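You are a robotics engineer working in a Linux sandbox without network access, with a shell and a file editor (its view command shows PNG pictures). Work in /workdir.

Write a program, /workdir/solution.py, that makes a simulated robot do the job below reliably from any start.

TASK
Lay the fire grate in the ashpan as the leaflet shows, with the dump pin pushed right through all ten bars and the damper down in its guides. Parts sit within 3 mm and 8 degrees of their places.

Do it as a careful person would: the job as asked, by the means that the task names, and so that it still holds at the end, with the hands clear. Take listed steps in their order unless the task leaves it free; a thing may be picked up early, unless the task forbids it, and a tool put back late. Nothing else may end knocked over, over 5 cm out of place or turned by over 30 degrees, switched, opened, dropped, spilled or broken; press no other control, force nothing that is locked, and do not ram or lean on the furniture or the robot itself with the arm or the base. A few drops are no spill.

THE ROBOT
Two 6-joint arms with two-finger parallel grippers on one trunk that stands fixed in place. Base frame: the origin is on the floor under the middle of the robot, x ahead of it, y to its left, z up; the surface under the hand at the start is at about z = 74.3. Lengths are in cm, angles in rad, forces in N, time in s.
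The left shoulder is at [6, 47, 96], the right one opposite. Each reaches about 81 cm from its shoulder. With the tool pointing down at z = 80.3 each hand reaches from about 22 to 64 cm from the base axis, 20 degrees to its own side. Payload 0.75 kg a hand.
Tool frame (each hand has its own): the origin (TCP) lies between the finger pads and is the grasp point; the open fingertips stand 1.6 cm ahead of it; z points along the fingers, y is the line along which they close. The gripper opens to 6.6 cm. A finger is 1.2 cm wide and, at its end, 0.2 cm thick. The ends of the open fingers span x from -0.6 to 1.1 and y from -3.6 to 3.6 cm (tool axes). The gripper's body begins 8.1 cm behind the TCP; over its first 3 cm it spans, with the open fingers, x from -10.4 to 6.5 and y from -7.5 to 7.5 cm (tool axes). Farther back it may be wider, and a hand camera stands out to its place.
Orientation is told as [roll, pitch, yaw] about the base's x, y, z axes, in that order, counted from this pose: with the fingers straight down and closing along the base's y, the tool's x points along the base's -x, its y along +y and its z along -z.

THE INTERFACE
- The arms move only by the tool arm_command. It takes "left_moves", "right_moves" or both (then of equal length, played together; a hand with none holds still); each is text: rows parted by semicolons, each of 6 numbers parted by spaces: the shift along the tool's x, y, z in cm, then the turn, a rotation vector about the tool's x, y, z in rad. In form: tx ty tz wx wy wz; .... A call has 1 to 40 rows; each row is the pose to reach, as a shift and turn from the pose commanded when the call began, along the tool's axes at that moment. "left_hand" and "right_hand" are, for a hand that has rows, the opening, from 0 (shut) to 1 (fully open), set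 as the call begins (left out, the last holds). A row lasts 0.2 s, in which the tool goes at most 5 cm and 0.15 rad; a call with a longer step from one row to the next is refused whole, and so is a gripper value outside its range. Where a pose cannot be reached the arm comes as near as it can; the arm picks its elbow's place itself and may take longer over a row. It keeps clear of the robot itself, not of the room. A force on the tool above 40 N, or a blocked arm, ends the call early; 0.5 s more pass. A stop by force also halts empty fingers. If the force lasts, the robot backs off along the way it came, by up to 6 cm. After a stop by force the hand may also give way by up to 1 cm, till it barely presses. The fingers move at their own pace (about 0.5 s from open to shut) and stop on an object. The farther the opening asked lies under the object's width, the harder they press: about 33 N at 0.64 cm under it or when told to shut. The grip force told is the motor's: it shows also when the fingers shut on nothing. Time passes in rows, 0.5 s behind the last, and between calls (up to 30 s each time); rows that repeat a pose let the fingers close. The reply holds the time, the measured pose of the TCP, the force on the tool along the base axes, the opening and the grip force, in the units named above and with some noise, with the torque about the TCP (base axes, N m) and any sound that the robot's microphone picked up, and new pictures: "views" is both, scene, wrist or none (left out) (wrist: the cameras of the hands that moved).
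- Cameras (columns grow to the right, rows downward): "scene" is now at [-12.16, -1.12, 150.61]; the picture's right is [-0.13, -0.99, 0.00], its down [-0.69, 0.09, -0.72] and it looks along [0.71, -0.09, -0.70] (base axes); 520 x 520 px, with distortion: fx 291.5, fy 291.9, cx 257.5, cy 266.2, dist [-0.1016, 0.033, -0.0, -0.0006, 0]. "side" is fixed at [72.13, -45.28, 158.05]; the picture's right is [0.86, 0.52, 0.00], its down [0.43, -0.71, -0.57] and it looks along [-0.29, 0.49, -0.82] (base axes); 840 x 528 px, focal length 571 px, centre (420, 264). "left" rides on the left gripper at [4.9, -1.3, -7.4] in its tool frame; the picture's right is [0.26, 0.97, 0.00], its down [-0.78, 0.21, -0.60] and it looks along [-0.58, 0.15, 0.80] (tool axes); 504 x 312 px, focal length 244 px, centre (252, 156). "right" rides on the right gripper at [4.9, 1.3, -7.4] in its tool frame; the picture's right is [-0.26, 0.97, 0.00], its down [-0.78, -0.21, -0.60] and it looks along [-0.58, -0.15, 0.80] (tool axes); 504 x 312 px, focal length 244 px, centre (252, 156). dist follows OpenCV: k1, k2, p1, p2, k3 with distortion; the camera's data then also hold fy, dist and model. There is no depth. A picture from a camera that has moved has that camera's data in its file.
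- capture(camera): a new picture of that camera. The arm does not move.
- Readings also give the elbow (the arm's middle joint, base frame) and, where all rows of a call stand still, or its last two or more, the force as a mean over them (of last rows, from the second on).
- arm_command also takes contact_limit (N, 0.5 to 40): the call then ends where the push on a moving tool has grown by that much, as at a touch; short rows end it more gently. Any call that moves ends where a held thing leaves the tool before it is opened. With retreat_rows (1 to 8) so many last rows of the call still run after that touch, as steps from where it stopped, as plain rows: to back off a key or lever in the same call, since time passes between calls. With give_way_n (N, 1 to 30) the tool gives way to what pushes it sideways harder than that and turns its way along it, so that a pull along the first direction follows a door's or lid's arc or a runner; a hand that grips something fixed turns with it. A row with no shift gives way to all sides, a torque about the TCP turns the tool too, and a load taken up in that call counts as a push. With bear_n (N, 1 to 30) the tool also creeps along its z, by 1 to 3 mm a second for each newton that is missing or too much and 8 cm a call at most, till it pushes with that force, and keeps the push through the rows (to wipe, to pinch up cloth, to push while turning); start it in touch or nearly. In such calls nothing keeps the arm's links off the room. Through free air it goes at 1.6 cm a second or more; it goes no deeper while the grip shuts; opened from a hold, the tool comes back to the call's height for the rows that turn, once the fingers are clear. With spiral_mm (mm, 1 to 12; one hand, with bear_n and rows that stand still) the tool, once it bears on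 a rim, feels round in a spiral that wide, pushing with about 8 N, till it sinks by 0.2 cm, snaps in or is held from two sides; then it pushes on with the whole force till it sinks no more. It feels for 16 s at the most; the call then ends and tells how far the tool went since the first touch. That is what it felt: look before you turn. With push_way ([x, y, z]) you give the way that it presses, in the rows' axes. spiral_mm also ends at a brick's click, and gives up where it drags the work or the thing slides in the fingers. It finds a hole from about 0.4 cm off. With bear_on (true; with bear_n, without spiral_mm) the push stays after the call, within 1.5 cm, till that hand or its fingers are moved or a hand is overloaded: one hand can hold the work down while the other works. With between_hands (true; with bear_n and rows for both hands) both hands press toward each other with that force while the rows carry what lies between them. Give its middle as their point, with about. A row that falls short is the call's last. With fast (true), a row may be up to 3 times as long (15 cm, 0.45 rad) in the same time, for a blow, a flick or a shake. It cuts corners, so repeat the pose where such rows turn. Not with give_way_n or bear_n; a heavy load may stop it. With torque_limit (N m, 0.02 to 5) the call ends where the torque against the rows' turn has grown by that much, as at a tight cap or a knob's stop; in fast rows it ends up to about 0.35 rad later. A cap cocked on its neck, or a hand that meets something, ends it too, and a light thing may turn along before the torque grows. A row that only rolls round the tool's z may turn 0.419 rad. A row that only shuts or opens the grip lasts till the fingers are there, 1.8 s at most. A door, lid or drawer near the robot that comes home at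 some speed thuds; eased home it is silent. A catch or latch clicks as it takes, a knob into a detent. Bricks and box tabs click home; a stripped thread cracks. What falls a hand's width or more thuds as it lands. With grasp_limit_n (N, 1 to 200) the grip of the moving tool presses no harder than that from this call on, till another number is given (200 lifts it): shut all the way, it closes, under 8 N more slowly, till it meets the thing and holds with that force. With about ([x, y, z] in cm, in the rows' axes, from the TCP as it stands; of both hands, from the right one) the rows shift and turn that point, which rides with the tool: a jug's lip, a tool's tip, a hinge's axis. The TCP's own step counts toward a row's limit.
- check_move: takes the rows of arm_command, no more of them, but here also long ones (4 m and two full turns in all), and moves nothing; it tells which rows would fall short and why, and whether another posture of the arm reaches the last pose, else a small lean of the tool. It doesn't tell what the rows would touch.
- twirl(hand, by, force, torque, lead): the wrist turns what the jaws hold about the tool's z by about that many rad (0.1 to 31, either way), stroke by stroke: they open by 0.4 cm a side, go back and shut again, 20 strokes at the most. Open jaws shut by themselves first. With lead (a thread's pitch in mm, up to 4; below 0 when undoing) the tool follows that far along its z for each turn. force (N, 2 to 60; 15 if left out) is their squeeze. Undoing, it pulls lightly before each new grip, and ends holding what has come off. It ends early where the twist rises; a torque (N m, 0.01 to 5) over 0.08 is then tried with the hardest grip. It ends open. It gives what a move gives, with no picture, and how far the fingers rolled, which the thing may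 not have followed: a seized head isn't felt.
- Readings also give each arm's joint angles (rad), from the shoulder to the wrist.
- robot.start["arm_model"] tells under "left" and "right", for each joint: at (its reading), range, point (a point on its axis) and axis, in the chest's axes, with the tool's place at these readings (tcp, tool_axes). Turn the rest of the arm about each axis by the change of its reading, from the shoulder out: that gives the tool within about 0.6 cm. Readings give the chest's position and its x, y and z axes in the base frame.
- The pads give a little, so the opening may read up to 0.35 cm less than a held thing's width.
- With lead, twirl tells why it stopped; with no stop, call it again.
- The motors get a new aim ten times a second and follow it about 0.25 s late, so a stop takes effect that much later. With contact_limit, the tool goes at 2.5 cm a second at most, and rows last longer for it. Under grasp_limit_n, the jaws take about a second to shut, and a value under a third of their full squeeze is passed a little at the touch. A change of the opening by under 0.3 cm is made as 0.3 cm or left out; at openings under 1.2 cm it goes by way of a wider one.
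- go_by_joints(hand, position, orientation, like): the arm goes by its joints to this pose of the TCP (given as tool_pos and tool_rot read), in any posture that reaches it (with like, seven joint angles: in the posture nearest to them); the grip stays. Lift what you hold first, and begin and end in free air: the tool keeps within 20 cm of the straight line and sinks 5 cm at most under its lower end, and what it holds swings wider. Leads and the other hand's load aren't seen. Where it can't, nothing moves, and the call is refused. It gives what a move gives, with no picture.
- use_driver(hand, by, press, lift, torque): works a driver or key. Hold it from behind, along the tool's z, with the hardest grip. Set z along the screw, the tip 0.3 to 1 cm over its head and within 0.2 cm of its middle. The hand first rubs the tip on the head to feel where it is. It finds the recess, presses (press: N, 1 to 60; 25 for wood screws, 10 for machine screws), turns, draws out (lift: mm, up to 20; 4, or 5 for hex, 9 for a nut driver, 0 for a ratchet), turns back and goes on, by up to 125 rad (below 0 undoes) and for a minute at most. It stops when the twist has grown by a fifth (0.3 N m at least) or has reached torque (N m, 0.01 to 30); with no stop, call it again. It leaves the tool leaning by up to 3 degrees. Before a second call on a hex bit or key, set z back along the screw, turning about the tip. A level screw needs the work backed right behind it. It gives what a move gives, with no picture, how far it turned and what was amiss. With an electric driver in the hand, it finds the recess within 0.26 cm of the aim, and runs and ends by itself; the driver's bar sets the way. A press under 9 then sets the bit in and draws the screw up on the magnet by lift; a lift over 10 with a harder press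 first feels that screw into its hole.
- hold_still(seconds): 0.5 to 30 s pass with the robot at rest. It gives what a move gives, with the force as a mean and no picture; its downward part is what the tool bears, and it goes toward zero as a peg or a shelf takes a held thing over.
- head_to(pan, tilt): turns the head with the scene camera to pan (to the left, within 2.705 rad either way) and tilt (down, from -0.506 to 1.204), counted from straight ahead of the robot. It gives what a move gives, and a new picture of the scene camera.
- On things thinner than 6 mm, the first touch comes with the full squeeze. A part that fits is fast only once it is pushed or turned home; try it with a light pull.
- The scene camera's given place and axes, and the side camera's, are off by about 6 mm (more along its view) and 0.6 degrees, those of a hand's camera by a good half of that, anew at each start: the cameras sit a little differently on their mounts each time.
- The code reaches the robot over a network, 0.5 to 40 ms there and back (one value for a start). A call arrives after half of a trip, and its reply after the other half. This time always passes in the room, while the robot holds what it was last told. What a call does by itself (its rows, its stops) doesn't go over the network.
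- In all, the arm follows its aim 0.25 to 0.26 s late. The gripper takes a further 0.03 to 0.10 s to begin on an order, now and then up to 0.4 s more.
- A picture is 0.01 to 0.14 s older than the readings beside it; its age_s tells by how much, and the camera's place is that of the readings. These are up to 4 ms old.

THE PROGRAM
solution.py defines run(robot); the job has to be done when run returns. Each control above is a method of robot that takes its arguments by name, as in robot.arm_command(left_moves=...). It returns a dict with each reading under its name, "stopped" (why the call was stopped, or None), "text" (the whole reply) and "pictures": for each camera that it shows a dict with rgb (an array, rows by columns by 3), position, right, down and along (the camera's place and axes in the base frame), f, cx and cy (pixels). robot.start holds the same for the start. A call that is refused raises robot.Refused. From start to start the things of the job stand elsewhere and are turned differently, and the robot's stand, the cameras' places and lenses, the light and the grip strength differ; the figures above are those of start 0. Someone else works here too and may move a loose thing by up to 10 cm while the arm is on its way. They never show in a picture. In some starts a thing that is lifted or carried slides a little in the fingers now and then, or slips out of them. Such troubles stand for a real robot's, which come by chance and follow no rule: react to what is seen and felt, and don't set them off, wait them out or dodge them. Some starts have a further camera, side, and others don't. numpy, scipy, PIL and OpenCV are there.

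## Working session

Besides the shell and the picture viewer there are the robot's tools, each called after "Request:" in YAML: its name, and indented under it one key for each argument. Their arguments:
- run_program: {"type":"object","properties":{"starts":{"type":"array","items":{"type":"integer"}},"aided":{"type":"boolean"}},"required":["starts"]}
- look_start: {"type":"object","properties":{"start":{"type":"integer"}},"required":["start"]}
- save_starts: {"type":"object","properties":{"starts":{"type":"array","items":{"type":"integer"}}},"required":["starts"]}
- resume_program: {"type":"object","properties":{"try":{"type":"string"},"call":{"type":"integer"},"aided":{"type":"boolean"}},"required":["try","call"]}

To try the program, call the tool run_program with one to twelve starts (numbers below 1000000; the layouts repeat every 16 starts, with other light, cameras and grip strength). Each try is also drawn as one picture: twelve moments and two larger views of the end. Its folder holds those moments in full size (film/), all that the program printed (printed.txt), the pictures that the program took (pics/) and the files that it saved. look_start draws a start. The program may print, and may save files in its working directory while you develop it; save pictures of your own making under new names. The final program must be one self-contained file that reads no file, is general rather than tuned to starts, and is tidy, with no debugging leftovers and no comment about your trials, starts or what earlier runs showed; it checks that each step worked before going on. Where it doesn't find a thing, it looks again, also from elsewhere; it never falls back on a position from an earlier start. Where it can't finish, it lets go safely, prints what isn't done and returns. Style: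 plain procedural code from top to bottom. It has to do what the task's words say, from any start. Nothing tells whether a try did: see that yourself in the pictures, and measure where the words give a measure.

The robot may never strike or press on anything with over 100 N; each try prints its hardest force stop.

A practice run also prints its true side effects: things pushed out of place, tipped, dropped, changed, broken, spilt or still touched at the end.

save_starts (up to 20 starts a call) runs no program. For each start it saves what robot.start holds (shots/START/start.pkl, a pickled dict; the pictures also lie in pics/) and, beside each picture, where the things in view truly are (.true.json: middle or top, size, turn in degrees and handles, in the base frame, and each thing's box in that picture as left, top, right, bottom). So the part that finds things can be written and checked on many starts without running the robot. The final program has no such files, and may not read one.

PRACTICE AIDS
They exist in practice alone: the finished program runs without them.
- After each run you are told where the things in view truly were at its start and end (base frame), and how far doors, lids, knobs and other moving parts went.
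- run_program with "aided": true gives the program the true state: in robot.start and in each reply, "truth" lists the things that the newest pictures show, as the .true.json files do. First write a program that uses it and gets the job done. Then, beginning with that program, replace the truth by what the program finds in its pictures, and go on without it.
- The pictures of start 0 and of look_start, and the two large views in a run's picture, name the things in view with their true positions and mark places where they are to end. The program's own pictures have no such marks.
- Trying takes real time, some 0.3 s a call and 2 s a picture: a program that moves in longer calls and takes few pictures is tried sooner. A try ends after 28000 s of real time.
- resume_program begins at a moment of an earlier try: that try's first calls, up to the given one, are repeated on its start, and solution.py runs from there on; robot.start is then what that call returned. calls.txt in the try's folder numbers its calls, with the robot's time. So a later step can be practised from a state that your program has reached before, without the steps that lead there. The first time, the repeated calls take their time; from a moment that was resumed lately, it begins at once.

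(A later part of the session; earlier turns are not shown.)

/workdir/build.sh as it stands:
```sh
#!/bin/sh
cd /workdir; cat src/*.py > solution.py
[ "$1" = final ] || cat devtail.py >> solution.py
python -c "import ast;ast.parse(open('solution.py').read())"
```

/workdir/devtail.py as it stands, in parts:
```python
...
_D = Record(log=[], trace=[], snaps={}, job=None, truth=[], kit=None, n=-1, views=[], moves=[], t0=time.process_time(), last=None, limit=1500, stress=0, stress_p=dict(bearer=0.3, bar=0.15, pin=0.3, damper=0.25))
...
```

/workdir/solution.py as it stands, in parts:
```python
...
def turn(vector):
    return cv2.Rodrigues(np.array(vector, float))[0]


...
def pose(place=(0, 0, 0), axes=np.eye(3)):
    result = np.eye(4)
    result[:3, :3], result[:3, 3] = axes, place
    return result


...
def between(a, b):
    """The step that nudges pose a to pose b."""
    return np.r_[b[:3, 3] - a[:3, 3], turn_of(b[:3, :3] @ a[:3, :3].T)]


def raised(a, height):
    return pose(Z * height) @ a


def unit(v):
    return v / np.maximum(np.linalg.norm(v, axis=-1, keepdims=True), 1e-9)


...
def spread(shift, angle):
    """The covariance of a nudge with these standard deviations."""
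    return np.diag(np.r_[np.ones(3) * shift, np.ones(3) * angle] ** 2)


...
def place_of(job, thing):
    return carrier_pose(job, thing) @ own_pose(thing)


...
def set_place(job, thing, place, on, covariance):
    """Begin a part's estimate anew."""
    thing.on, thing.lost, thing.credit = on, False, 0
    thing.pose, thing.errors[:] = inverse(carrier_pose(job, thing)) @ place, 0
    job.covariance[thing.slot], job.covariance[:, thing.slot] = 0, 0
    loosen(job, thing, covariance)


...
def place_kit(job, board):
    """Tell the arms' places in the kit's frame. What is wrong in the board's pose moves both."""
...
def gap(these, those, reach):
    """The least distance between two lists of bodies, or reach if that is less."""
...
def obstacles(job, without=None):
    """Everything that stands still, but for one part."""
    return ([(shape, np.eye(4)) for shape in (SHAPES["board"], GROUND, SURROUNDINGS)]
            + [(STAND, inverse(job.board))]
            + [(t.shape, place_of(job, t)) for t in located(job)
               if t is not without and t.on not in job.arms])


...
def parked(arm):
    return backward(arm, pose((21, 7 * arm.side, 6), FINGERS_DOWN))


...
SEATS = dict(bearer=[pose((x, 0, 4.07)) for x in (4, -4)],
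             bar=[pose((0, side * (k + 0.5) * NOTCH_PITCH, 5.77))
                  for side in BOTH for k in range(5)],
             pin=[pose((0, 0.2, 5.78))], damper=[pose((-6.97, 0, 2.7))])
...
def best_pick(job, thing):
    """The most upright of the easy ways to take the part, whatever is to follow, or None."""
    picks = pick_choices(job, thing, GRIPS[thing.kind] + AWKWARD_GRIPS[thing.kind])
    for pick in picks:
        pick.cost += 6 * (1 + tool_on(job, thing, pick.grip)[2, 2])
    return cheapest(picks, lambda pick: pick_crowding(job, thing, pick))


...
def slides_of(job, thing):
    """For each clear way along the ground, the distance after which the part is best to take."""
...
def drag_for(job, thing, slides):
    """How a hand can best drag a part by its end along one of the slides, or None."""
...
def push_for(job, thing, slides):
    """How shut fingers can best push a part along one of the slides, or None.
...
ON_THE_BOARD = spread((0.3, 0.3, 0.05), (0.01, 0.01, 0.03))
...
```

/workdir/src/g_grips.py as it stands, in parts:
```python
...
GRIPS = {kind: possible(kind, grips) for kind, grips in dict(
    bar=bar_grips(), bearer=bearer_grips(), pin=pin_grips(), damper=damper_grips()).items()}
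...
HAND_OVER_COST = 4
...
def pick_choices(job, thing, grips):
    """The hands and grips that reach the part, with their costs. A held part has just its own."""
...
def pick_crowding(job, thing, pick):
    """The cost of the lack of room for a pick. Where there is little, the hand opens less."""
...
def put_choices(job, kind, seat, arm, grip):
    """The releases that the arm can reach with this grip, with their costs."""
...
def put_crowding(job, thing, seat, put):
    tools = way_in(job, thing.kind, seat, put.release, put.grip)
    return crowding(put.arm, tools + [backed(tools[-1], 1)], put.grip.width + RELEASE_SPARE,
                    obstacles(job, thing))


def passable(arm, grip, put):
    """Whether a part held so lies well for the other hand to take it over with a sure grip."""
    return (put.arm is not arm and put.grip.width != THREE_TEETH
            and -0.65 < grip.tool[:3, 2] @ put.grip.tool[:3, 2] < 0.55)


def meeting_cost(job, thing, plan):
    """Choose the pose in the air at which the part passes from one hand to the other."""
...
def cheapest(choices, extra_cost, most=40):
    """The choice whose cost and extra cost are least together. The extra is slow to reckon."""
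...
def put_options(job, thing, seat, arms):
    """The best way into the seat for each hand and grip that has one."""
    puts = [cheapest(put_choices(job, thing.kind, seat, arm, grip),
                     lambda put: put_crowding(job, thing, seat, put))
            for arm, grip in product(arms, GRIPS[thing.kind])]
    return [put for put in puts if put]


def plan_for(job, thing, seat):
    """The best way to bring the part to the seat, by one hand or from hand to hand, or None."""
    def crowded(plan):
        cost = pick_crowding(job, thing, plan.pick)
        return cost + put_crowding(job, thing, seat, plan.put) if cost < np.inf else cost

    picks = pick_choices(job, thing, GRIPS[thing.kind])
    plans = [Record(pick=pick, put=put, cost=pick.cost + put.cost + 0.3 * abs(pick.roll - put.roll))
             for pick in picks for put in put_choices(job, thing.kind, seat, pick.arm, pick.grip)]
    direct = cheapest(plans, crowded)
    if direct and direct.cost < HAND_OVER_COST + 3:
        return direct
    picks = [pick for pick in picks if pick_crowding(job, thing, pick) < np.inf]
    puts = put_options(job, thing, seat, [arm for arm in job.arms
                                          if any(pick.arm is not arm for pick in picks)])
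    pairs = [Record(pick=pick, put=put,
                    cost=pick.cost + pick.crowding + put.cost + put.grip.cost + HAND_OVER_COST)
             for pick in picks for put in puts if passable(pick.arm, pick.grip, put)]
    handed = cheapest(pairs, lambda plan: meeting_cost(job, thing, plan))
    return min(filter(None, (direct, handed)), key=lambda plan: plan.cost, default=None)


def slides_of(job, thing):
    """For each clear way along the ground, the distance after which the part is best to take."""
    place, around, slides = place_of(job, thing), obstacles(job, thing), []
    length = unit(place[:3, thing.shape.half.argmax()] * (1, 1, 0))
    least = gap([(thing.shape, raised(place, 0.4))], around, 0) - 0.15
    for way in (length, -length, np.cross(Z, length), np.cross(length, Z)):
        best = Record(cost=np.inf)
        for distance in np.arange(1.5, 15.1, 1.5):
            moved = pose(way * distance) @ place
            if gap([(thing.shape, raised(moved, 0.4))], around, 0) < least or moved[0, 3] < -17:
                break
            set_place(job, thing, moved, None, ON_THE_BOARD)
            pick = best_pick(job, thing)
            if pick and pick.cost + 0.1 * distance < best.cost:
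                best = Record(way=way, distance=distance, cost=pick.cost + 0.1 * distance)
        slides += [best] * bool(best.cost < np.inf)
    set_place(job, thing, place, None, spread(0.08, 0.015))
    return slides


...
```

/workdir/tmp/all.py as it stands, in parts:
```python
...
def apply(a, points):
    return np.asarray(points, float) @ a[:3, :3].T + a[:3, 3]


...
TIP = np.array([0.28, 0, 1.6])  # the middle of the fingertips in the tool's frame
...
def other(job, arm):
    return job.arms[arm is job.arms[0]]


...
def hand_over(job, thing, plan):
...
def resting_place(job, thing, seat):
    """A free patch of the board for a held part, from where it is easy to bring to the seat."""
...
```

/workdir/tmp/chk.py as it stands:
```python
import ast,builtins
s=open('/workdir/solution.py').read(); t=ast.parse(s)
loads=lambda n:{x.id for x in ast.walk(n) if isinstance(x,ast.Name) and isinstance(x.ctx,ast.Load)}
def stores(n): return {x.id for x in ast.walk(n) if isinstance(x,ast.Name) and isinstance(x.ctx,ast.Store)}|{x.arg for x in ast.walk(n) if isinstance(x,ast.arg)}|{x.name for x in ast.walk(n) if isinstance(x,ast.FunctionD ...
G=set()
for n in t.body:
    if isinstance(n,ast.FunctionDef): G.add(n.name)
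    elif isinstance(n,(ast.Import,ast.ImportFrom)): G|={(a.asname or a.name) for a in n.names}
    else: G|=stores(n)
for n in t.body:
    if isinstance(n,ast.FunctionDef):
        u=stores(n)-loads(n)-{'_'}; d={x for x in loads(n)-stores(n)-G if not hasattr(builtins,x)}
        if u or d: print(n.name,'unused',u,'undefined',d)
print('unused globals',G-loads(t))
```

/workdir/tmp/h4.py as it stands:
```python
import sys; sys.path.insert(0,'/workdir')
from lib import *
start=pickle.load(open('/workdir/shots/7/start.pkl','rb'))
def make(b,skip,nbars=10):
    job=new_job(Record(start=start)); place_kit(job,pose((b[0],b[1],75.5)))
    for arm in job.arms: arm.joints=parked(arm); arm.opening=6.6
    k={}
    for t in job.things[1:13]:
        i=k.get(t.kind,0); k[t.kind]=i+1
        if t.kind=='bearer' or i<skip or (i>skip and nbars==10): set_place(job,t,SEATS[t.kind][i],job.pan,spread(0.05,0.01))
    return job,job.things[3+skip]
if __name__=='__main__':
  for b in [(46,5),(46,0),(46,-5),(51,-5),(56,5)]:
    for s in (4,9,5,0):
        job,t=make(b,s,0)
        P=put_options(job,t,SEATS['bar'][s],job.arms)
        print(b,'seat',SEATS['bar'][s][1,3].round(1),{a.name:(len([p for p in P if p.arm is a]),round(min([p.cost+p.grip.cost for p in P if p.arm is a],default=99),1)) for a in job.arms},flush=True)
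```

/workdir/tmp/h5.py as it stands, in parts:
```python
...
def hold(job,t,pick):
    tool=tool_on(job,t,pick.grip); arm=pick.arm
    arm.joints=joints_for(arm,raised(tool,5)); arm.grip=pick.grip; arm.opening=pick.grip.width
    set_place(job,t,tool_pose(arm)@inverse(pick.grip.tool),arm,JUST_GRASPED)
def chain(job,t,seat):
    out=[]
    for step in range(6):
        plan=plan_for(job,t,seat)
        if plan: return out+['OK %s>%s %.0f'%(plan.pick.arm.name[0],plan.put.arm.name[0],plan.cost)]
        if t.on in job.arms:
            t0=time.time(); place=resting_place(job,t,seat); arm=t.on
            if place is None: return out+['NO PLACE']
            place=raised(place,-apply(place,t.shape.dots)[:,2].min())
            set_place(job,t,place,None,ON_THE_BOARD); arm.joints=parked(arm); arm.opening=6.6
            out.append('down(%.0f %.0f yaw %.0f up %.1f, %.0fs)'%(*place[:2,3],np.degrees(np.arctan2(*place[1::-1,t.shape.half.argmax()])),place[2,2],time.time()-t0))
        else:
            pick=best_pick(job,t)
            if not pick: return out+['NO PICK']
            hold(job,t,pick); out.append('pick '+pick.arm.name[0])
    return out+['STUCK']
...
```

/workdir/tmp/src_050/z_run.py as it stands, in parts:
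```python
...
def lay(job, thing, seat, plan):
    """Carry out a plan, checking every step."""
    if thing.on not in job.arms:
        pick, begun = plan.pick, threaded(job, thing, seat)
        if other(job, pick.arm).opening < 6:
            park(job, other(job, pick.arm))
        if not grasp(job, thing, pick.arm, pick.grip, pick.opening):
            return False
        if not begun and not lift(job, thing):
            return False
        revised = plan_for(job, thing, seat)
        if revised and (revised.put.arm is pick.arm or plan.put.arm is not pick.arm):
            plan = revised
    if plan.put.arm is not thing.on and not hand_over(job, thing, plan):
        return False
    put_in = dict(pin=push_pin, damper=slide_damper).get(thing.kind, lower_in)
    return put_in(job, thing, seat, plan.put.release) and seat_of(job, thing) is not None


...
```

```bash
cd /workdir && python - <<'E'
p='src/g_grips.py'; s=open(p).read()
a=s.index('def plan_for'); b=s.index('def slides_of')
new='''def hand_overs(picks, puts):
    """The plans that pass a part from the hand of one of the picks to that of one of the puts."""
    return [Record(pick=pick, put=put, onward=None,
                   cost=pick.cost + pick.crowding + put.cost + put.grip.cost + HAND_OVER_COST)
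            for pick in picks for put in puts if passable(pick.arm, pick.grip, put)]


def relay_for(job, thing, seat, picks):
    """A plan in which the other hand takes a held part only to give it back in a better grip."""
    def meetings_cost(plan):
        cost = meeting_cost(job, thing, plan)
        if cost < np.inf:
            plan.onward = cheapest(hand_overs([plan.put], puts),
                                   lambda onward: meeting_cost(job, thing, onward), 5)
        return cost + plan.onward.cost if plan.onward else np.inf

    puts = put_options(job, thing, seat, [thing.on])
    takes = [Record(arm=other(job, thing.on), grip=grip, cost=0, crowding=0)
             for grip in GRIPS[thing.kind]]
    return cheapest(hand_overs(picks, takes), meetings_cost, 20)


def plan_for(job, thing, seat):
    """The best way to bring the part to the seat, by one hand or from hand to hand, or None."""
    def crowded(plan):
        cost = pick_crowding(job, thing, plan.pick)
        return cost + put_crowding(job, thing, seat, plan.put) if cost < np.inf else cost

    picks = pick_choices(job, thing, GRIPS[thing.kind])
    plans = [Record(pick=pick, put=put, cost=pick.cost + put.cost + 0.3 * abs(pick.roll - put.roll))
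             for pick in picks for put in put_choices(job, thing.kind, seat, pick.arm, pick.grip)]
    direct = cheapest(plans, crowded)
    if direct and direct.cost < HAND_OVER_COST + 3:
        return direct
    picks = [pick for pick in picks if pick_crowding(job, thing, pick) < np.inf]
    puts = put_options(job, thing, seat, [arm for arm in job.arms
                                          if any(pick.arm is not arm for pick in picks)])
    handed = cheapest(hand_overs(picks, puts), lambda plan: meeting_cost(job, thing, plan))
    if direct or handed:
        return min(filter(None, (direct, handed)), key=lambda plan: plan.cost)
    return relay_for(job, thing, seat, picks) if thing.on in job.arms else None


'''
s=s[:a]+new+s[b:]; open(p,'w').write(s)
p='src/z_run.py'; s=open(p).read()
old='''    if plan.put.arm is not thing.on and not hand_over(job, thing, plan):
        return False
'''
new='''    while plan.put.arm is not thing.on:
        if not hand_over(job, thing, plan):
            return False
        plan = plan.onward or plan
'''
assert old in s; s=s.replace(old,new); open(p,'w').write(s)
p='tmp/h5.py'; s=open(p).read()
s=s.replace('''        plan=plan_for(job,t,seat)
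        if plan: return out+['OK %s>%s %.0f'%(plan.pick.arm.name[0],plan.put.arm.name[0],plan.cost)]''','''        t0=time.time(); plan=plan_for(job,t,seat)
        if plan:
            g=lambda p: '%s(w%.1f tip %s z %s)'%(p.arm.name[0],p.grip.width,apply(p.grip.tool,TIP).round(1),p.grip.tool[:3,2].round(1))
            on=getattr(plan,'onward',None)
            return out+['OK %s>%s %.0f'%(plan.pick.arm.name[0],plan.put.arm.name[0],plan.cost)]+(['RELAY',g(plan.pick),g(plan.put),g(on.put),'up',plan.meeting[2,2].round(1),on.meeting[2,2].round(1),'%.0fs'%(time.time()-t0)] if on else [])''')
open(p,'w').write(s)
E
(timeout 550 python tmp/h5.py "[(46,5),(46,0),(51,-5)]" > tmp/o1.txt 2>&1 &); timeout 550 python tmp/h5.py "[(56,5),(46,-5)]" > tmp/o2.txt 2>&1; sleep 45; cat tmp/o1.txt tmp/o2.txt
```

```text
(46, 5) seat -4.1 OK r>l 9
(46, 5) seat -7.5 OK r>l 10
(46, 5) seat 0.8 NO PICK
(46, 5) seat 4.1 pick l OK l>r 12 RELAY l(w2.4 tip [-0.  -0.4 -0. ] z [ 0. -1. -0.]) r(w0.8 tip [-3.   0.   0.2] z [ 0.6  0.  -0.8]) l(w0.8 tip [1.  0.  0.2] z [-0.3  0.  -0.9]) up 0.6 1.0 24s
(46, 5) seat 7.5 pick l OK l>r 12 RELAY l(w2.4 tip [-0.  -0.4 -0. ] z [ 0. -1. -0.]) r(w0.8 tip [-3.   0.   0.2] z [ 0.6  0.  -0.8]) l(w0.8 tip [1.  0.  0.2] z [-0.3  0.  -0.9]) up 0.6 1.0 14s
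(46, 0) seat -4.1 OK r>l 11
(46, 0) seat -7.5 pick r OK r>l 12 RELAY r(w2.4 tip [-0.  -0.4 -0. ] z [ 0. -1. -0.]) l(w0.8 tip [-3.   0.   0.2] z [ 0.6  0.  -0.8]) r(w0.8 tip [1.  0.  0.2] z [-0.3  0.  -0.9]) up 0.4 1.0 14s
(46, 0) seat 0.8 NO PICK
(46, 0) seat 4.1 OK l>r 10
(46, 0) seat 7.5 pick l OK l>r 12 RELAY l(w2.4 tip [-0.  -0.4  0. ] z [ 0. -1. -0.]) r(w0.8 tip [-3.   0.   0.2] z [ 0.6  0.  -0.8]) l(w0.8 tip [1.  0.  0.2] z [-0.3  0.  -0.9]) up 0.6 1.0 15s
(51, -5) seat -4.1 pick r OK r>l 12 RELAY r(w2.4 tip [-0.  -0.4 -0. ] z [ 0. -1. -0.]) l(w0.8 tip [-3.   0.   0.2] z [ 0.6  0.  -0.8]) r(w0.8 tip [1.  0.  0.2] z [-0.3  0.  -0.9]) up 0.4 1.0 13s
(51, -5) seat -7.5 pick r OK r>l 12 RELAY r(w2.4 tip [-0.  -0.4 -0. ] z [ 0. -1. -0.]) l(w0.8 tip [-3.   0.   0.2] z [ 0.6  0.  -0.8]) r(w0.8 tip [1.  0.  0.2] z [-0.3  0.  -0.9]) up 0.4 1.0 12s
(51, -5) seat 0.8 NO PICK
(56, 5) seat -4.1 OK r>l 12
(56, 5) seat -7.5 pick r OK r>l 14 RELAY r(w2.4 tip [-0.  -0.4  0. ] z [ 0.2 -1.  -0. ]) l(w0.8 tip [3.  0.  0.2] z [-0.5  0.  -0.9]) r(w0.8 tip [-2.   0.   0.2] z [ 0.5  0.  -0.9]) up 0.7 1.0 18s
(56, 5) seat 0.8 NO PICK
(56, 5) seat 4.1 pick l OK l>r 12 RELAY l(w2.4 tip [-0.  -0.4 -0. ] z [ 0. -1. -0.]) r(w0.8 tip [-3.   0.   0.2] z [ 0.6  0.  -0.8]) l(w0.8 tip [1.  0.  0.2] z [-0.3  0.  -0.9]) up 0.8 1.0 19s
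(56, 5) seat 7.5 pick l OK l>r 12 RELAY l(w2.4 tip [-0.  -0.4 -0. ] z [ 0. -1. -0.]) r(w0.8 tip [-3.   0.   0.2] z [ 0.6  0.  -0.8]) l(w0.8 tip [1.  0.  0.2] z [-0.3  0.  -0.9]) up 0.8 1.0 14s
(46, -5) seat -4.1 pick r OK r>l 12 RELAY r(w2.4 tip [-0.  -0.4  0. ] z [ 0. -1.  0.]) l(w0.8 tip [-3.   0.   0.2] z [ 0.6  0.  -0.8]) r(w0.8 tip [1.  0.  0.2] z [-0.3  0.  -0.9]) up 0.4 1.0 13s
(46, -5) seat -7.5 pick r OK r>l 12 RELAY r(w2.4 tip [-0.  -0.4 -0. ] z [ 0. -1. -0.]) l(w0.8 tip [-3.   0.   0.2] z [ 0.6  0.  -0.8]) r(w0.8 tip [1.  0.  0.2] z [-0.3  0.  -0.9]) up 0.4 1.0 13s
(46, -5) seat 0.8 NO PICK
(46, -5) seat 4.1 OK l>r 9
(46, -5) seat 7.5 OK l>r 9
```

```bash
cd /workdir && cat > tmp/r3.py <<'E'

_run0 = run
_nj0 = new_job
def new_job(robot):
    job = _nj0(robot); k = {}
    for t in job.things[1:12]:
        i = k.get(t.kind, 0); k[t.kind] = i + 1
        set_place(job, t, SEATS[t.kind][i], job.pan, spread(0.06, 0.006))
    return job
def run(robot):
    _D.limit = 600
    start = dict(robot.start); start['pictures'] = {n: robot.capture(camera=n)['pictures'][n] for n in ('left', 'right')}
    _run0(Record(start=start, Refused=robot.Refused, **{n: getattr(robot, n) for n in ('arm_command', 'capture', 'head_to', 'go_by_joints', 'hold_still', 'check_move')}))
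E
./build.sh; cat tmp/r3.py >> solution.py
```

```text
(no output)
```

Request:
resume_program:
  try: "054_start119"
  call: 407

```text
start 119: the program ran to its end; ended at 1359 s after 310 calls; force stops 2, the hardest at 40 N; side effects: none; picture: runs/055_start119/film.png
truly, at the start (base frame, cm): notched bearer middle [58.5, 18.5, 77.4], turned -90.0 degrees; notched bearer middle [58.5, -8.5, 77.4], turned -90.0 degrees; fire bar middle [46.0, 17.8, 76.7], turned -90.0 degrees; fire bar middle [46.0, 20.7, 76.7], turned -90.0 degrees; fire bar middle [46.0, 23.6, 76.7], turned -90.0 degrees; fire bar middle [46.0, 26.5, 76.7], turned -90.0 degrees; fire bar middle [46.0, 29.4, 76.7], turned -90.0 degrees; fire bar middle [46.0, -7.8, 76.7], turned -90.0 degrees; fire bar middle [46.0, -10.7, 76.7], turned -90.0 degrees; fire bar middle [46.0, -13.6, 76.7], turned -90.0 degrees; fire bar middle [46.0, -16.5, 76.7], turned -90.0 degrees; fire bar middle [46.0, -19.4, 76.7], turned -90.0 degrees; damper middle [32.4, -3.1, 76.3], turned 58.0 degrees; dump pin middle [33.4, 18.5, 77.2], turned 0.0 degrees; ashpan middle [45.6, 5.0, 79.0], turned -90.0 degrees; grate kit board middle [46.0, 5.0, 75.9], turned -90.0 degrees
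truly, at the end (base frame, cm): notched bearer middle [50.3, 4.9, 79.6], turned -91.0 degrees; notched bearer middle [42.3, 5.0, 79.6], turned -91.0 degrees; fire bar middle [46.3, 5.8, 81.3], turned -91.0 degrees; fire bar middle [46.3, 7.4, 81.3], turned -91.0 degrees; fire bar middle [46.2, 9.1, 81.3], turned -91.0 degrees; fire bar middle [46.3, 12.4, 81.3], turned 89.0 degrees; fire bar middle [46.3, 10.7, 81.3], turned -91.0 degrees; fire bar middle [46.3, 4.1, 81.3], turned -91.0 degrees; fire bar middle [46.2, 2.4, 81.3], turned -91.0 degrees; fire bar middle [46.2, 0.8, 81.3], turned -91.0 degrees; fire bar middle [46.2, -0.9, 81.3], turned -91.0 degrees; fire bar middle [46.2, -2.5, 81.3], turned -91.0 degrees; damper middle [38.3, 5.1, 78.2], turned -91.0 degrees; dump pin middle [46.3, 5.0, 81.2], turned 0.0 degrees; grease cup middle [32.5, 43.5, 75.8], turned -90.0 degrees; grease cup middle [32.5, 36.5, 75.8], turned -90.0 degrees
26 42 search bar 12 True [ 9.36 14.92  0.34  1.23  1.23  1.19] 
42 60 search damper 14 True [-14.2   -7.78   1.55   1.01  -0.29   2.41] 
60 69 rescue bar True
70 91 hand_over bar 12 True
91 109 hand_over bar 12 True
141 142 lift pin 13 False
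131 142 lay pin 13 False
147 163 search pin 13 True [-12.45  13.44   1.87   0.    -3.04  -0.  ] 
247 265 hand_over damper 14 True
The grate is laid, the pin pushed through and the damper down.
calls 307 cpu 159 t 1359.3
```

```bash
cd /workdir && cp tmp/final_050.py solution.py; grep -n "EVENT" runs/055_start119/trace.txt | cut -c1-200; cat > tmp/h6.py <<'E'
import sys; sys.path.insert(0,'/workdir'); sys.path.insert(0,'/workdir/tmp')
from h5 import *
def state(b,kind,s):
    job=new_job(Record(start=start)); place_kit(job,pose((b[0],b[1],75.5)))
    for arm in job.arms: arm.joints=parked(arm); arm.opening=6.6
    order=[(k,i) for k in SEATS for i in range(len(SEATS[k]))]
    for t,(k,i) in zip(job.things[1:],order):
        if (k,i)==(kind,s): return job,t
        set_place(job,t,SEATS[k][i],job.pan,spread(0.05,0.01))
def drop(job,t,place):
    around=obstacles(job,t); z=9
    for step in (1,0.25,0.05):
        while gap([(t.shape,pose(Z*(z-step))@place)],around,0.1)>0.0 and z>-3: z-=step
    return pose(Z*z)@place
def chain(job,t,seat):
    out=[]
    for step in range(9):
        plan=plan_for(job,t,seat)
        if plan: return out+['OK %s>%s%s %.0f'%(plan.pick.arm.name[0],plan.put.arm.name[0],' RELAY' if getattr(plan,'onward',None) else '',plan.cost)]
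        if t.on in job.arms:
            place=resting_place(job,t,seat); arm=t.on
            if place is None: return out+['NO PLACE']
            place=raised(place,-apply(place,t.shape.dots)[:,2].min())
            set_place(job,t,place,None,ON_THE_BOARD); arm.joints=parked(arm); arm.opening=6.6
            out.append('down(%.0f %.0f yaw %.0f up %.1f)'%(*place[:2,3],np.degrees(np.arctan2(*place[1::-1,t.shape.half.argmax()])),place[2,2]))
            continue
        pick=best_pick(job,t)
        if pick: hold(job,t,pick); out.append('pick %s w%.1f'%(pick.arm.name[0],pick.grip.width)); continue
        S=slides_of(job,t); w=drag_for(job,t,S); name='drag'
        if not w:
            w=push_for(job,t,S); name='push'
            if not w: return out+['NO WAY']
            w.shift=w.shift-unit(w.shift)
        set_place(job,t,pose(w.shift)@place_of(job,t),None,ON_THE_BOARD); out.append(name+str(w.shift.round(0)[:2]))
    return out+['STUCK']
def sample(rng,kind,b):
    s=int(rng.integers(len(SEATS[kind]))); job,t=state(b,kind,s); f=rng.choice([-1,1])
    if kind=='bar':
        side=np.sign(SEATS['bar'][s][1,3]); p=pose((rng.normal(0,2),side*rng.uniform(11,12.8+2.9*(s%5)+1),0),turn(Z*rng.normal(0,0.25))@turn(X*f*np.pi/2))
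    if kind=='bearer':
        side=np.sign(place_of(job,t)[1,3]); p=pose((rng.choice([rng.uniform(8.5,10),rng.uniform(10,15)]),side*rng.uniform(5,15),0),turn(Z*rng.normal(0,0.15))@turn(Y*f*np.pi/2))
    if kind=='pin':
        y=rng.uniform(-24,16); p=pose((rng.uniform(-14,0) if abs(y)>15 else rng.uniform(-15,-9),y,0),turn(Z*rng.normal(0,0.6))@turn(-X*0.03))
    if kind=='damper':
        p=pose((rng.uniform(-15,-9.5),rng.uniform(-16,6),0),turn(Z*rng.normal(0,0.6))@turn(Y*rng.choice([np.pi/2,-np.pi/2+0.7,-np.pi/2-0.9])))
    p=drop(job,t,p); set_place(job,t,p,None,ON_THE_BOARD)
    return job,t,s,p
if __name__=='__main__':
    rng=np.random.default_rng(int(sys.argv[2]))
    B=[(46,0),(46,5),(46,-5),(51,-5),(56,5)]
    for n in range(int(sys.argv[3])):
        for kind in sys.argv[1].split(','):
            b=B[n%5]
            while True:
                job,t,s,p=sample(rng,kind,b)
                if apply(p,t.shape.dots)[:,2].min()<1.3: break
            print(kind,b,s,between(np.eye(4),p).round(2).tolist(),*chain(job,t,SEATS[kind][s]),flush=True)
E
nohup python tmp/h6.py bar,pin 1 30 > tmp/o1.txt 2>&1 &
nohup python tmp/h6.py bearer,damper 2 30 > tmp/o2.txt 2>&1 &
sleep 560; cat tmp/o1.txt tmp/o2.txt
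```

```text
196:142 EVENT arm_command stopped in row 7 (right hand): the held thing left the tool; the commanded pose is now the measured one None
bar (46, 0) 4 [1.64, -13.08, 1.25, 1.56, -0.26, -0.26] pick r w2.4 OK r>l RELAY 11
pin (46, 0) 0 [-10.03, -7.07, 0.55, -0.03, -0.01, 0.35] OK r>r 2
bar (46, 5) 3 [0.59, -19.67, 1.2, 1.57, 0.11, 0.11] OK r>l 9
pin (46, 5) 0 [-0.54, 15.23, 1.2, -0.03, 0.02, -1.13] OK r>r 2
bar (46, -5) 4 [-0.84, -13.31, 1.25, -1.57, -0.04, 0.04] pick r w2.4 OK r>l RELAY 11
pin (46, -5) 0 [-13.44, -0.28, 0.55, -0.03, 0.01, -0.57] OK r>r 1
bar (51, -5) 8 [0.19, 19.66, 1.25, 1.57, -0.1, -0.1] OK l>r 10
pin (51, -5) 0 [-9.83, 10.21, 0.55, -0.03, 0.0, -0.01] OK r>r 2
bar (56, 5) 3 [-0.63, -11.08, 1.15, -1.57, -0.05, 0.05] push[-3. -0.] OK r>l 18
pin (56, 5) 0 [-13.31, 9.42, 0.55, -0.03, 0.0, -0.28] OK r>r 1
bar (46, 0) 7 [1.52, 19.29, 1.25, 1.57, 0.05, 0.05] push[6. 0.] OK l>r 11
pin (46, 0) 0 [-9.69, 9.07, 0.55, -0.03, 0.0, -0.27] OK r>r 0
bar (46, 5) 2 [0.39, -12.82, 1.2, -1.56, 0.23, -0.23] OK r>l 11
pin (46, 5) 0 [-14.01, 9.02, 0.55, -0.03, 0.0, -0.0] OK r>r 1
bar (46, -5) 0 [0.94, -11.5, 1.25, 1.57, 0.05, 0.05] push[7. 0.] OK r>l 8
pin (46, -5) 0 [-0.05, -16.15, 1.15, -0.03, -0.02, 1.05] OK r>r 1
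bar (51, -5) 1 [-1.38, -12.47, 1.2, -1.57, 0.04, -0.04] push[-0. -1.] pick r w2.4 OK r>l RELAY 12
pin (51, -5) 0 [-14.34, -9.29, 0.95, -0.03, 0.01, -0.75] OK r>r 0
bar (56, 5) 4 [-1.68, -15.51, 1.25, -1.57, 0.07, -0.07] pick r w2.4 OK r>l RELAY 13
pin (56, 5) 0 [-10.25, 6.99, 0.55, -0.03, 0.0, -0.11] OK r>r 1
bar (46, 0) 9 [-0.64, 20.93, 1.2, 1.57, 0.0, 0.0] pick l w2.4 OK l>r RELAY 12
pin (46, 0) 0 [-3.73, -19.02, 1.0, -0.03, 0.01, -0.54] OK r>r 2
bar (46, 5) 9 [3.25, 23.11, 1.2, -1.57, -0.03, 0.03] pick l w2.4 OK l>r RELAY 12
pin (46, 5) 0 [-14.9, 12.2, 0.55, -0.03, 0.01, -0.56] OK r>r 0
bar (46, -5) 2 [0.09, -18.3, 1.25, -1.56, 0.22, -0.22] pick r w2.4 OK r>l RELAY 12
pin (46, -5) 0 [-11.58, 2.99, 0.55, -0.03, 0.0, -0.26] OK r>r 3
bar (51, -5) 0 [-0.67, -12.43, 1.25, 1.57, -0.06, -0.06] push[10. -1.] OK r>l 11
pin (51, -5) 0 [-14.2, -12.95, 0.55, -0.03, 0.01, -0.4] OK r>r 0
bar (56, 5) 7 [-2.53, 15.62, 1.25, -1.56, 0.22, -0.22] pick l w2.4 OK l>r RELAY 12
pin (56, 5) 0 [-9.37, 9.8, 0.95, -0.03, -0.0, 0.16] OK l>r 8
bar (46, 0) 1 [-0.36, -12.64, 1.25, -1.55, 0.31, -0.31] OK r>l 10
pin (46, 0) 0 [-14.88, -8.57, 0.55, -0.03, 0.01, -0.45] OK r>r 0
bar (46, 5) 1 [-0.94, -13.64, 1.25, -1.57, -0.02, 0.02] OK r>l 9
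pin (46, 5) 0 [-12.49, 10.98, 0.55, -0.03, 0.01, -0.38] OK r>r 0
bar (46, -5) 8 [-4.92, 12.34, 1.2, 1.57, -0.14, -0.14] OK l>r 10
pin (46, -5) 0 [-5.16, -20.32, 1.2, -0.03, 0.02, -1.07] OK r>r 1
bar (51, -5) 4 [1.71, -22.33, 1.25, -1.57, 0.06, -0.06] pick r w2.4 OK r>l RELAY 12
pin (51, -5) 0 [-12.01, -1.7, 0.55, -0.03, 0.0, -0.19] OK l>r 9
bar (56, 5) 7 [-0.32, 18.2, 1.25, 1.57, -0.14, -0.14] pick l w2.4 OK l>r RELAY 12
pin (56, 5) 0 [-10.52, 8.98, 0.55, -0.03, -0.0, 0.01] OK r>r 3
bar (46, 0) 7 [-2.67, 12.53, 1.2, 1.57, -0.01, -0.01] OK l>r 13
pin (46, 0) 0 [-9.52, -12.89, 0.55, -0.03, -0.0, 0.04] OK r>r 1
bar (46, 5) 7 [-1.11, 15.17, 1.2, 1.57, -0.0, -0.0] pick l w2.4 OK l>r RELAY 12
pin (46, 5) 0 [-13.78, 3.03, 0.55, -0.03, 0.01, -0.73] OK r>r 2
bar (46, -5) 9 [1.49, 12.76, 1.25, 1.55, -0.33, -0.33] OK l>r 10
pin (46, -5) 0 [-12.86, 9.32, 0.55, -0.03, 0.01, -0.72] OK r>r 1
bar (51, -5) 6 [2.04, 12.13, 1.2, 1.57, 0.11, 0.11] push[-0.  3.] OK l>r 10
pin (51, -5) 0 [-13.36, -5.33, 0.55, -0.03, 0.0, -0.15] OK r>r 2
bar (56, 5) 8 [-3.39, 18.43, 1.25, -1.57, -0.05, 0.05] pick l w2.4 OK l>r RELAY 12
pin (56, 5) 0 [-5.41, -17.19, 0.9, -0.03, -0.0, 0.23] OK r>r 1
bar (46, 0) 4 [-0.65, -20.81, 1.25, 1.56, 0.21, 0.21] pick r w2.4 OK r>l RELAY 12
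pin (46, 0) 0 [-11.14, 8.0, 0.55, -0.03, -0.0, 0.25] OK l>r 7
bar (46, 5) 7 [-1.01, 11.9, 1.2, 1.57, 0.03, 0.03] push[12.  1.] pick l w2.4 OK l>r RELAY 12
pin (46, 5) 0 [-11.66, 4.64, 0.55, -0.03, 0.0, -0.33] OK r>r 0
bar (46, -5) 9 [2.18, 14.18, 1.25, 1.56, 0.17, 0.17] OK l>r 10
pin (46, -5) 0 [-3.4, -17.71, 1.05, -0.03, -0.01, 0.53] OK r>r 1
bar (51, -5) 9 [1.83, 24.33, 1.2, 1.57, 0.01, 0.01] OK l>r 11
pin (51, -5) 0 [-9.67, 8.12, 0.55, -0.03, -0.0, 0.09] OK l>r 7
bar (56, 5) 4 [-1.77, -16.42, 1.25, 1.55, -0.3, -0.3] pick r w2.4 OK r>l RELAY 13
pin (56, 5) 0 [-9.76, 13.18, 0.55, -0.03, -0.0, 0.1] OK l>r 7
bearer (46, 0) 0 [13.35, -11.33, 1.4, 0.06, -1.57, 0.06] OK r>r 6
damper (46, 0) 0 [-12.19, 3.61, 3.2, 0.3, -2.46, 0.11] OK r>l 9
bearer (46, 5) 0 [13.47, -6.07, 1.4, 0.18, 1.56, -0.18] OK r>l 10
damper (46, 5) 0 [-12.76, -4.64, 1.7, 0.23, -0.85, 0.49] OK r>l 12
bearer (46, -5) 1 [12.61, 7.16, 1.4, -0.22, -1.56, -0.22] pick l w4.0 OK l>r 6
damper (46, -5) 0 [-14.45, -6.09, 2.3, -1.72, -1.92, -0.6] OK r>l 8
bearer (51, -5) 1 [14.69, 10.74, 1.4, -0.06, 1.57, 0.06] pick l w0.6 OK l>r RELAY 12
damper (51, -5) 0 [-12.55, -9.0, 2.3, -0.49, -2.43, -0.17] OK r>l 9
bearer (56, 5) 0 [9.29, -6.48, 0.35, 0.08, 1.57, -0.08] NO WAY
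damper (56, 5) 0 [-13.34, -2.51, 1.7, -0.07, -0.87, -0.15] OK l>l 3
bearer (46, 0) 1 [10.3, 10.63, 1.4, 0.05, 1.57, -0.05] OK l>r 8
damper (46, 0) 0 [-11.59, -7.52, 2.85, -0.04, -0.87, -0.09] OK r>l 9
bearer (46, 5) 1 [13.96, 9.06, 1.4, 0.16, 1.56, -0.16] pick l w4.0 OK l>r 8
damper (46, 5) 0 [-9.68, -15.03, 1.7, -0.02, -0.87, -0.05] OK r>l 10
bearer (46, -5) 1 [9.86, 7.05, 1.4, -0.02, 1.57, 0.02] OK l>r 10
damper (46, -5) 0 [-10.5, -13.41, 2.65, 0.17, -0.86, 0.37] OK r>l 8
bearer (51, -5) 0 [13.2, -11.97, 1.4, -0.05, 1.57, 0.05] pick r w4.0 OK r>l RELAY 14
damper (51, -5) 0 [-12.42, -3.05, 1.7, 0.01, -0.87, 0.01] OK l>r 8
bearer (56, 5) 1 [10.77, 8.91, 1.4, -0.16, -1.56, -0.16] pick l w4.0 OK l>r RELAY 10
damper (56, 5) 0 [-11.09, 0.25, 2.3, 0.56, -2.42, 0.19] OK l>r 11
bearer (46, 0) 0 [9.82, -5.66, 0.35, 0.13, 1.57, -0.13] pick r w4.0 OK r>l 6
damper (46, 0) 0 [-9.7, -15.69, 3.45, -0.18, -2.47, -0.06] OK l>r 8
bearer (46, 5) 1 [13.57, 7.37, 1.4, -0.04, 1.57, 0.04] OK l>r 9
damper (46, 5) 0 [-14.77, -0.61, 2.3, 0.42, -2.44, 0.15] OK l>r 11
bearer (46, -5) 0 [11.22, -8.55, 1.4, 0.06, -1.57, 0.06] OK r>l 11
damper (46, -5) 0 [-12.39, -12.0, 2.9, -0.22, -0.85, -0.48] OK r>l 8
bearer (51, -5) 1 [9.96, 11.71, 1.4, -0.15, 1.57, 0.15] OK l>r 9
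damper (51, -5) 0 [-14.94, 3.64, 0.2, -0.35, 1.54, 0.35] OK l>l 2
bearer (56, 5) 1 [12.99, 9.36, 1.4, -0.08, 1.57, 0.08] NO WAY
damper (56, 5) 0 [-14.75, -2.3, 0.2, -0.99, 1.33, 0.99] OK l>l 2
bearer (46, 0) 0 [12.12, -14.33, 1.4, -0.27, -1.55, -0.27] OK r>r 7
damper (46, 0) 0 [-13.31, 2.11, 2.3, -1.28, -2.18, -0.45] OK r>l 9
bearer (46, 5) 0 [8.9, -5.59, 0.35, 0.06, 1.57, -0.06] NO WAY
damper (46, 5) 0 [-14.0, 0.24, 0.2, -0.4, 1.53, 0.4] pick l w1.4 OK l>r RELAY 12
bearer (46, -5) 1 [13.78, 11.56, 1.4, -0.15, -1.57, -0.15] pick l w4.0 OK l>r RELAY 11
damper (46, -5) 0 [-14.88, -8.91, 0.2, 0.23, 1.56, -0.23] OK r>r 3
bearer (51, -5) 1 [9.77, 10.22, 1.4, -0.01, 1.57, 0.01] pick l w4.0 OK l>r 5
damper (51, -5) 0 [-14.4, -6.54, 2.3, -0.99, -2.3, -0.35] OK r>l 8
bearer (56, 5) 0 [12.41, -11.59, 1.4, -0.06, 1.57, 0.06] NO WAY
damper (56, 5) 0 [-10.32, 0.91, 2.3, 0.11, -0.87, 0.23] OK l>l 1
bearer (46, 0) 1 [11.12, 8.68, 1.4, -0.01, 1.57, 0.01] OK l>r 8
damper (46, 0) 0 [-13.2, -13.98, 3.45, -1.29, -2.17, -0.45] OK r>l 8
bearer (46, 5) 0 [13.9, -5.53, 1.4, 0.02, -1.57, 0.02] NO WAY
damper (46, 5) 0 [-14.29, -2.62, 2.3, -0.15, -2.47, -0.05] OK r>l 10
bearer (46, -5) 0 [13.1, -6.85, 1.4, 0.05, -1.57, 0.05] OK r>l 12
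damper (46, -5) 0 [-12.43, -9.15, 2.0, 0.38, -0.81, 0.81] OK r>l 9
bearer (51, -5) 1 [13.41, 12.48, 1.4, -0.01, 1.57, 0.01] drag[-4. -0.] pick l w4.0 OK l>r 6
damper (51, -5) 0 [-13.59, -12.39, 3.55, 0.21, -2.46, 0.07] OK r>l 7
bearer (56, 5) 1 [14.03, 13.45, 1.4, -0.01, -1.57, -0.01] pick l w4.0 OK l>r RELAY 12
damper (56, 5) 0 [-14.94, -11.71, 0.2, 0.05, 1.57, -0.05] OK r>r 3
bearer (46, 0) 1 [11.23, 8.99, 1.4, 0.04, 1.57, -0.04] OK l>r 8
damper (46, 0) 0 [-11.59, -0.84, 2.05, -0.25, -0.85, -0.53] OK l>r 10
bearer (46, 5) 1 [10.98, 5.53, 1.4, -0.15, -1.57, -0.15] OK l>r 10
damper (46, 5) 0 [-14.86, -14.93, 2.3, 0.29, -2.46, 0.1] OK r>l 9
bearer (46, -5) 0 [13.12, -7.73, 1.4, 0.3, 1.55, -0.3] OK r>l 11
damper (46, -5) 0 [-13.8, -6.01, 1.7, -0.12, -0.86, -0.26] OK l>r 12
bearer (51, -5) 1 [10.97, 13.29, 1.4, -0.17, -1.56, -0.17] pick l w4.0 OK l>r RELAY 12
damper (51, -5) 0 [-14.87, -1.15, 0.2, 0.21, 1.56, -0.21] pick r w1.4 OK r>l RELAY 12
bearer (56, 5) 1 [13.76, 13.24, 1.4, -0.36, 1.54, 0.36] pick l w3.8 OK l>r RELAY 10
damper (56, 5) 0 [-10.32, -12.17, 3.45, -0.48, -2.43, -0.17] OK r>l 8
```

```bash
cd /workdir && ./build.sh final && python tmp/chk.py; awk 'length>100' solution.py; md5sum solution.py; wc -l solution.py; diff tmp/final_050.py solution.py
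```

```text
slide_damper unused {'release'} undefined set()
unused globals set()
544a91624431077594907759b93834a6  solution.py
2436 solution.py
1671a1672,1677
> def passable(arm, grip, put):
>     """Whether a part held so lies well for the other hand to take it over with a sure grip."""
>     return (put.arm is not arm and put.grip.width != THREE_TEETH
>             and -0.65 < grip.tool[:3, 2] @ put.grip.tool[:3, 2] < 0.55)
> 
> 
1717a1724,1745
> def hand_overs(picks, puts):
>     """The plans that pass a part from the hand of one of the picks to that of one of the puts."""
>     return [Record(pick=pick, put=put, onward=None,
>                    cost=pick.cost + pick.crowding + put.cost + put.grip.cost + HAND_OVER_COST)
>             for pick in picks for put in puts if passable(pick.arm, pick.grip, put)]
> 
> 
> def relay_for(job, thing, seat, picks):
>     """A plan in which the other hand takes a held part only to give it back in a better grip."""
>     def meetings_cost(plan):
>         cost = meeting_cost(job, thing, plan)
>         if cost < np.inf:
>             plan.onward = cheapest(hand_overs([plan.put], puts),
>                                    lambda onward: meeting_cost(job, thing, onward), 5)
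>         return cost + plan.onward.cost if plan.onward else np.inf
> 
>     puts = put_options(job, thing, seat, [thing.on])
>     takes = [Record(arm=other(job, thing.on), grip=grip, cost=0, crowding=0)
>              for grip in GRIPS[thing.kind]]
>     return cheapest(hand_overs(picks, takes), meetings_cost, 20)
> 
> 
1733,1739c1761,1764
<     pairs = [Record(pick=pick, put=put,
<                     cost=pick.cost + pick.crowding + put.cost + put.grip.cost + HAND_OVER_COST)
<              for pick in picks for put in puts if put.arm is not pick.arm
<              and put.grip.width != THREE_TEETH
<              and -0.65 < pick.grip.tool[:3, 2] @ put.grip.tool[:3, 2] < 0.55]
<     handed = cheapest(pairs, lambda plan: meeting_cost(job, thing, plan))
<     return min(filter(None, (direct, handed)), key=lambda plan: plan.cost, default=None)
---
>     handed = cheapest(hand_overs(picks, puts), lambda plan: meeting_cost(job, thing, plan))
>     if direct or handed:
>         return min(filter(None, (direct, handed)), key=lambda plan: plan.cost)
>     return relay_for(job, thing, seat, picks) if thing.on in job.arms else None
1924,1925c1949,1961
< def regrip_cost(place, puts, around):
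<     """What it costs to take a part from this place with a grip that can put it in."""
---
> def retakes(job, thing, seat):
>     """Each hand and grip from which a part can get to the seat, with what that costs."""
>     puts = put_options(job, thing, seat, job.arms)
>     ways = [Record(arm=put.arm, grip=put.grip, cost=put.cost + put.grip.cost) for put in puts]
>     for arm, grip in product(job.arms, GRIPS[thing.kind]):
>         costs = [put.cost + put.grip.cost for put in puts if passable(arm, grip, put)]
>         if costs:
>             ways.append(Record(arm=arm, grip=grip, cost=grip.cost + HAND_OVER_COST + min(costs)))
>     return ways
> 
> 
> def retake_cost(place, ways, around):
>     """What it costs to take a part from this place in one of these ways."""
1927c1963,1965
<         return crowding(pick.arm, [pick.tool], pick.opening, around)
---
>         cost = strain(pick.arm, pick.tool)
>         tools = [backed(pick.tool, back) for back in (pick.grip.short, STANDOFF)]
>         return cost + crowding(pick.arm, tools, pick.grip.least, around) if cost < np.inf else cost
1929,1934c1967,1969
<     picks = [Record(arm=put.arm, tool=place @ put.grip.tool, opening=put.grip.opening,
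<                     cost=put.cost + put.grip.cost) for put in puts]
<     for pick in picks:
<         pick.cost += strain(pick.arm, pick.tool) if pick.tool[2, 2] < -0.6 else np.inf
<     best = cheapest(picks, crowded, 3)
<     return min(best.cost if best else np.inf, HAND_OVER_COST + 3)
---
>     best = cheapest([varied(way, tool=place @ way.grip.rock @ way.grip.tool) for way in ways
>                      if place[2] @ way.grip.rock @ way.grip.tool[:, 2] < -0.6], crowded, 3)
>     return min(best.cost if best else np.inf, 20)
1937,1939c1972,1973
< def set_down(job, thing, seat=None):
<     """Lay a held part on a free patch of the board, if possible so that one hand can then take it
<     to the seat. There it has to be found anew."""
---
> def resting_place(job, thing, seat):
>     """A free patch of the board for a held part, from where it is easy to bring to the seat."""
1946c1980
<         return cost + regrip_cost(choice.place, puts, around) if cost < np.inf else cost
---
>         return cost + retake_cost(choice.place, ways, around) if ways and cost < np.inf else cost
1949c1983
<     puts = [] if seat is None else put_options(job, thing, seat, job.arms)
---
>     ways = [] if seat is None else retakes(job, thing, seat)
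1959c1993,1999
<     if best is None or not carry(job, thing, raised(best.place, 4)):
---
>     return best.place if best else None
> 
> 
> def set_down(job, thing, seat=None):
>     """Lay a held part down on the board. There it has to be found anew."""
>     place = resting_place(job, thing, seat)
>     if place is None or not carry(job, thing, raised(place, 4)):
1961c2001
<     steer(job, thing, best.place)
---
>     steer(job, thing, place)
2316,2317c2356,2359
<     if plan.put.arm is not thing.on and not hand_over(job, thing, plan):
<         return False
---
>     while plan.put.arm is not thing.on:
>         if not hand_over(job, thing, plan):
>             return False
>         plan = plan.onward or plan
```

```bash
cd /workdir && cp solution.py tmp/final_056.py && rm -rf tmp/src_056 && cp -r src tmp/src_056 && md5sum solution.py tmp/final_056.py && python -c "import ast;ast.parse(open('solution.py').read());print('ok')" && grep -n "open(\|pickle\|truth\|debug\|imwrite" solution.py | head
```

```text
544a91624431077594907759b93834a6  solution.py
544a91624431077594907759b93834a6  tmp/final_056.py
ok
```

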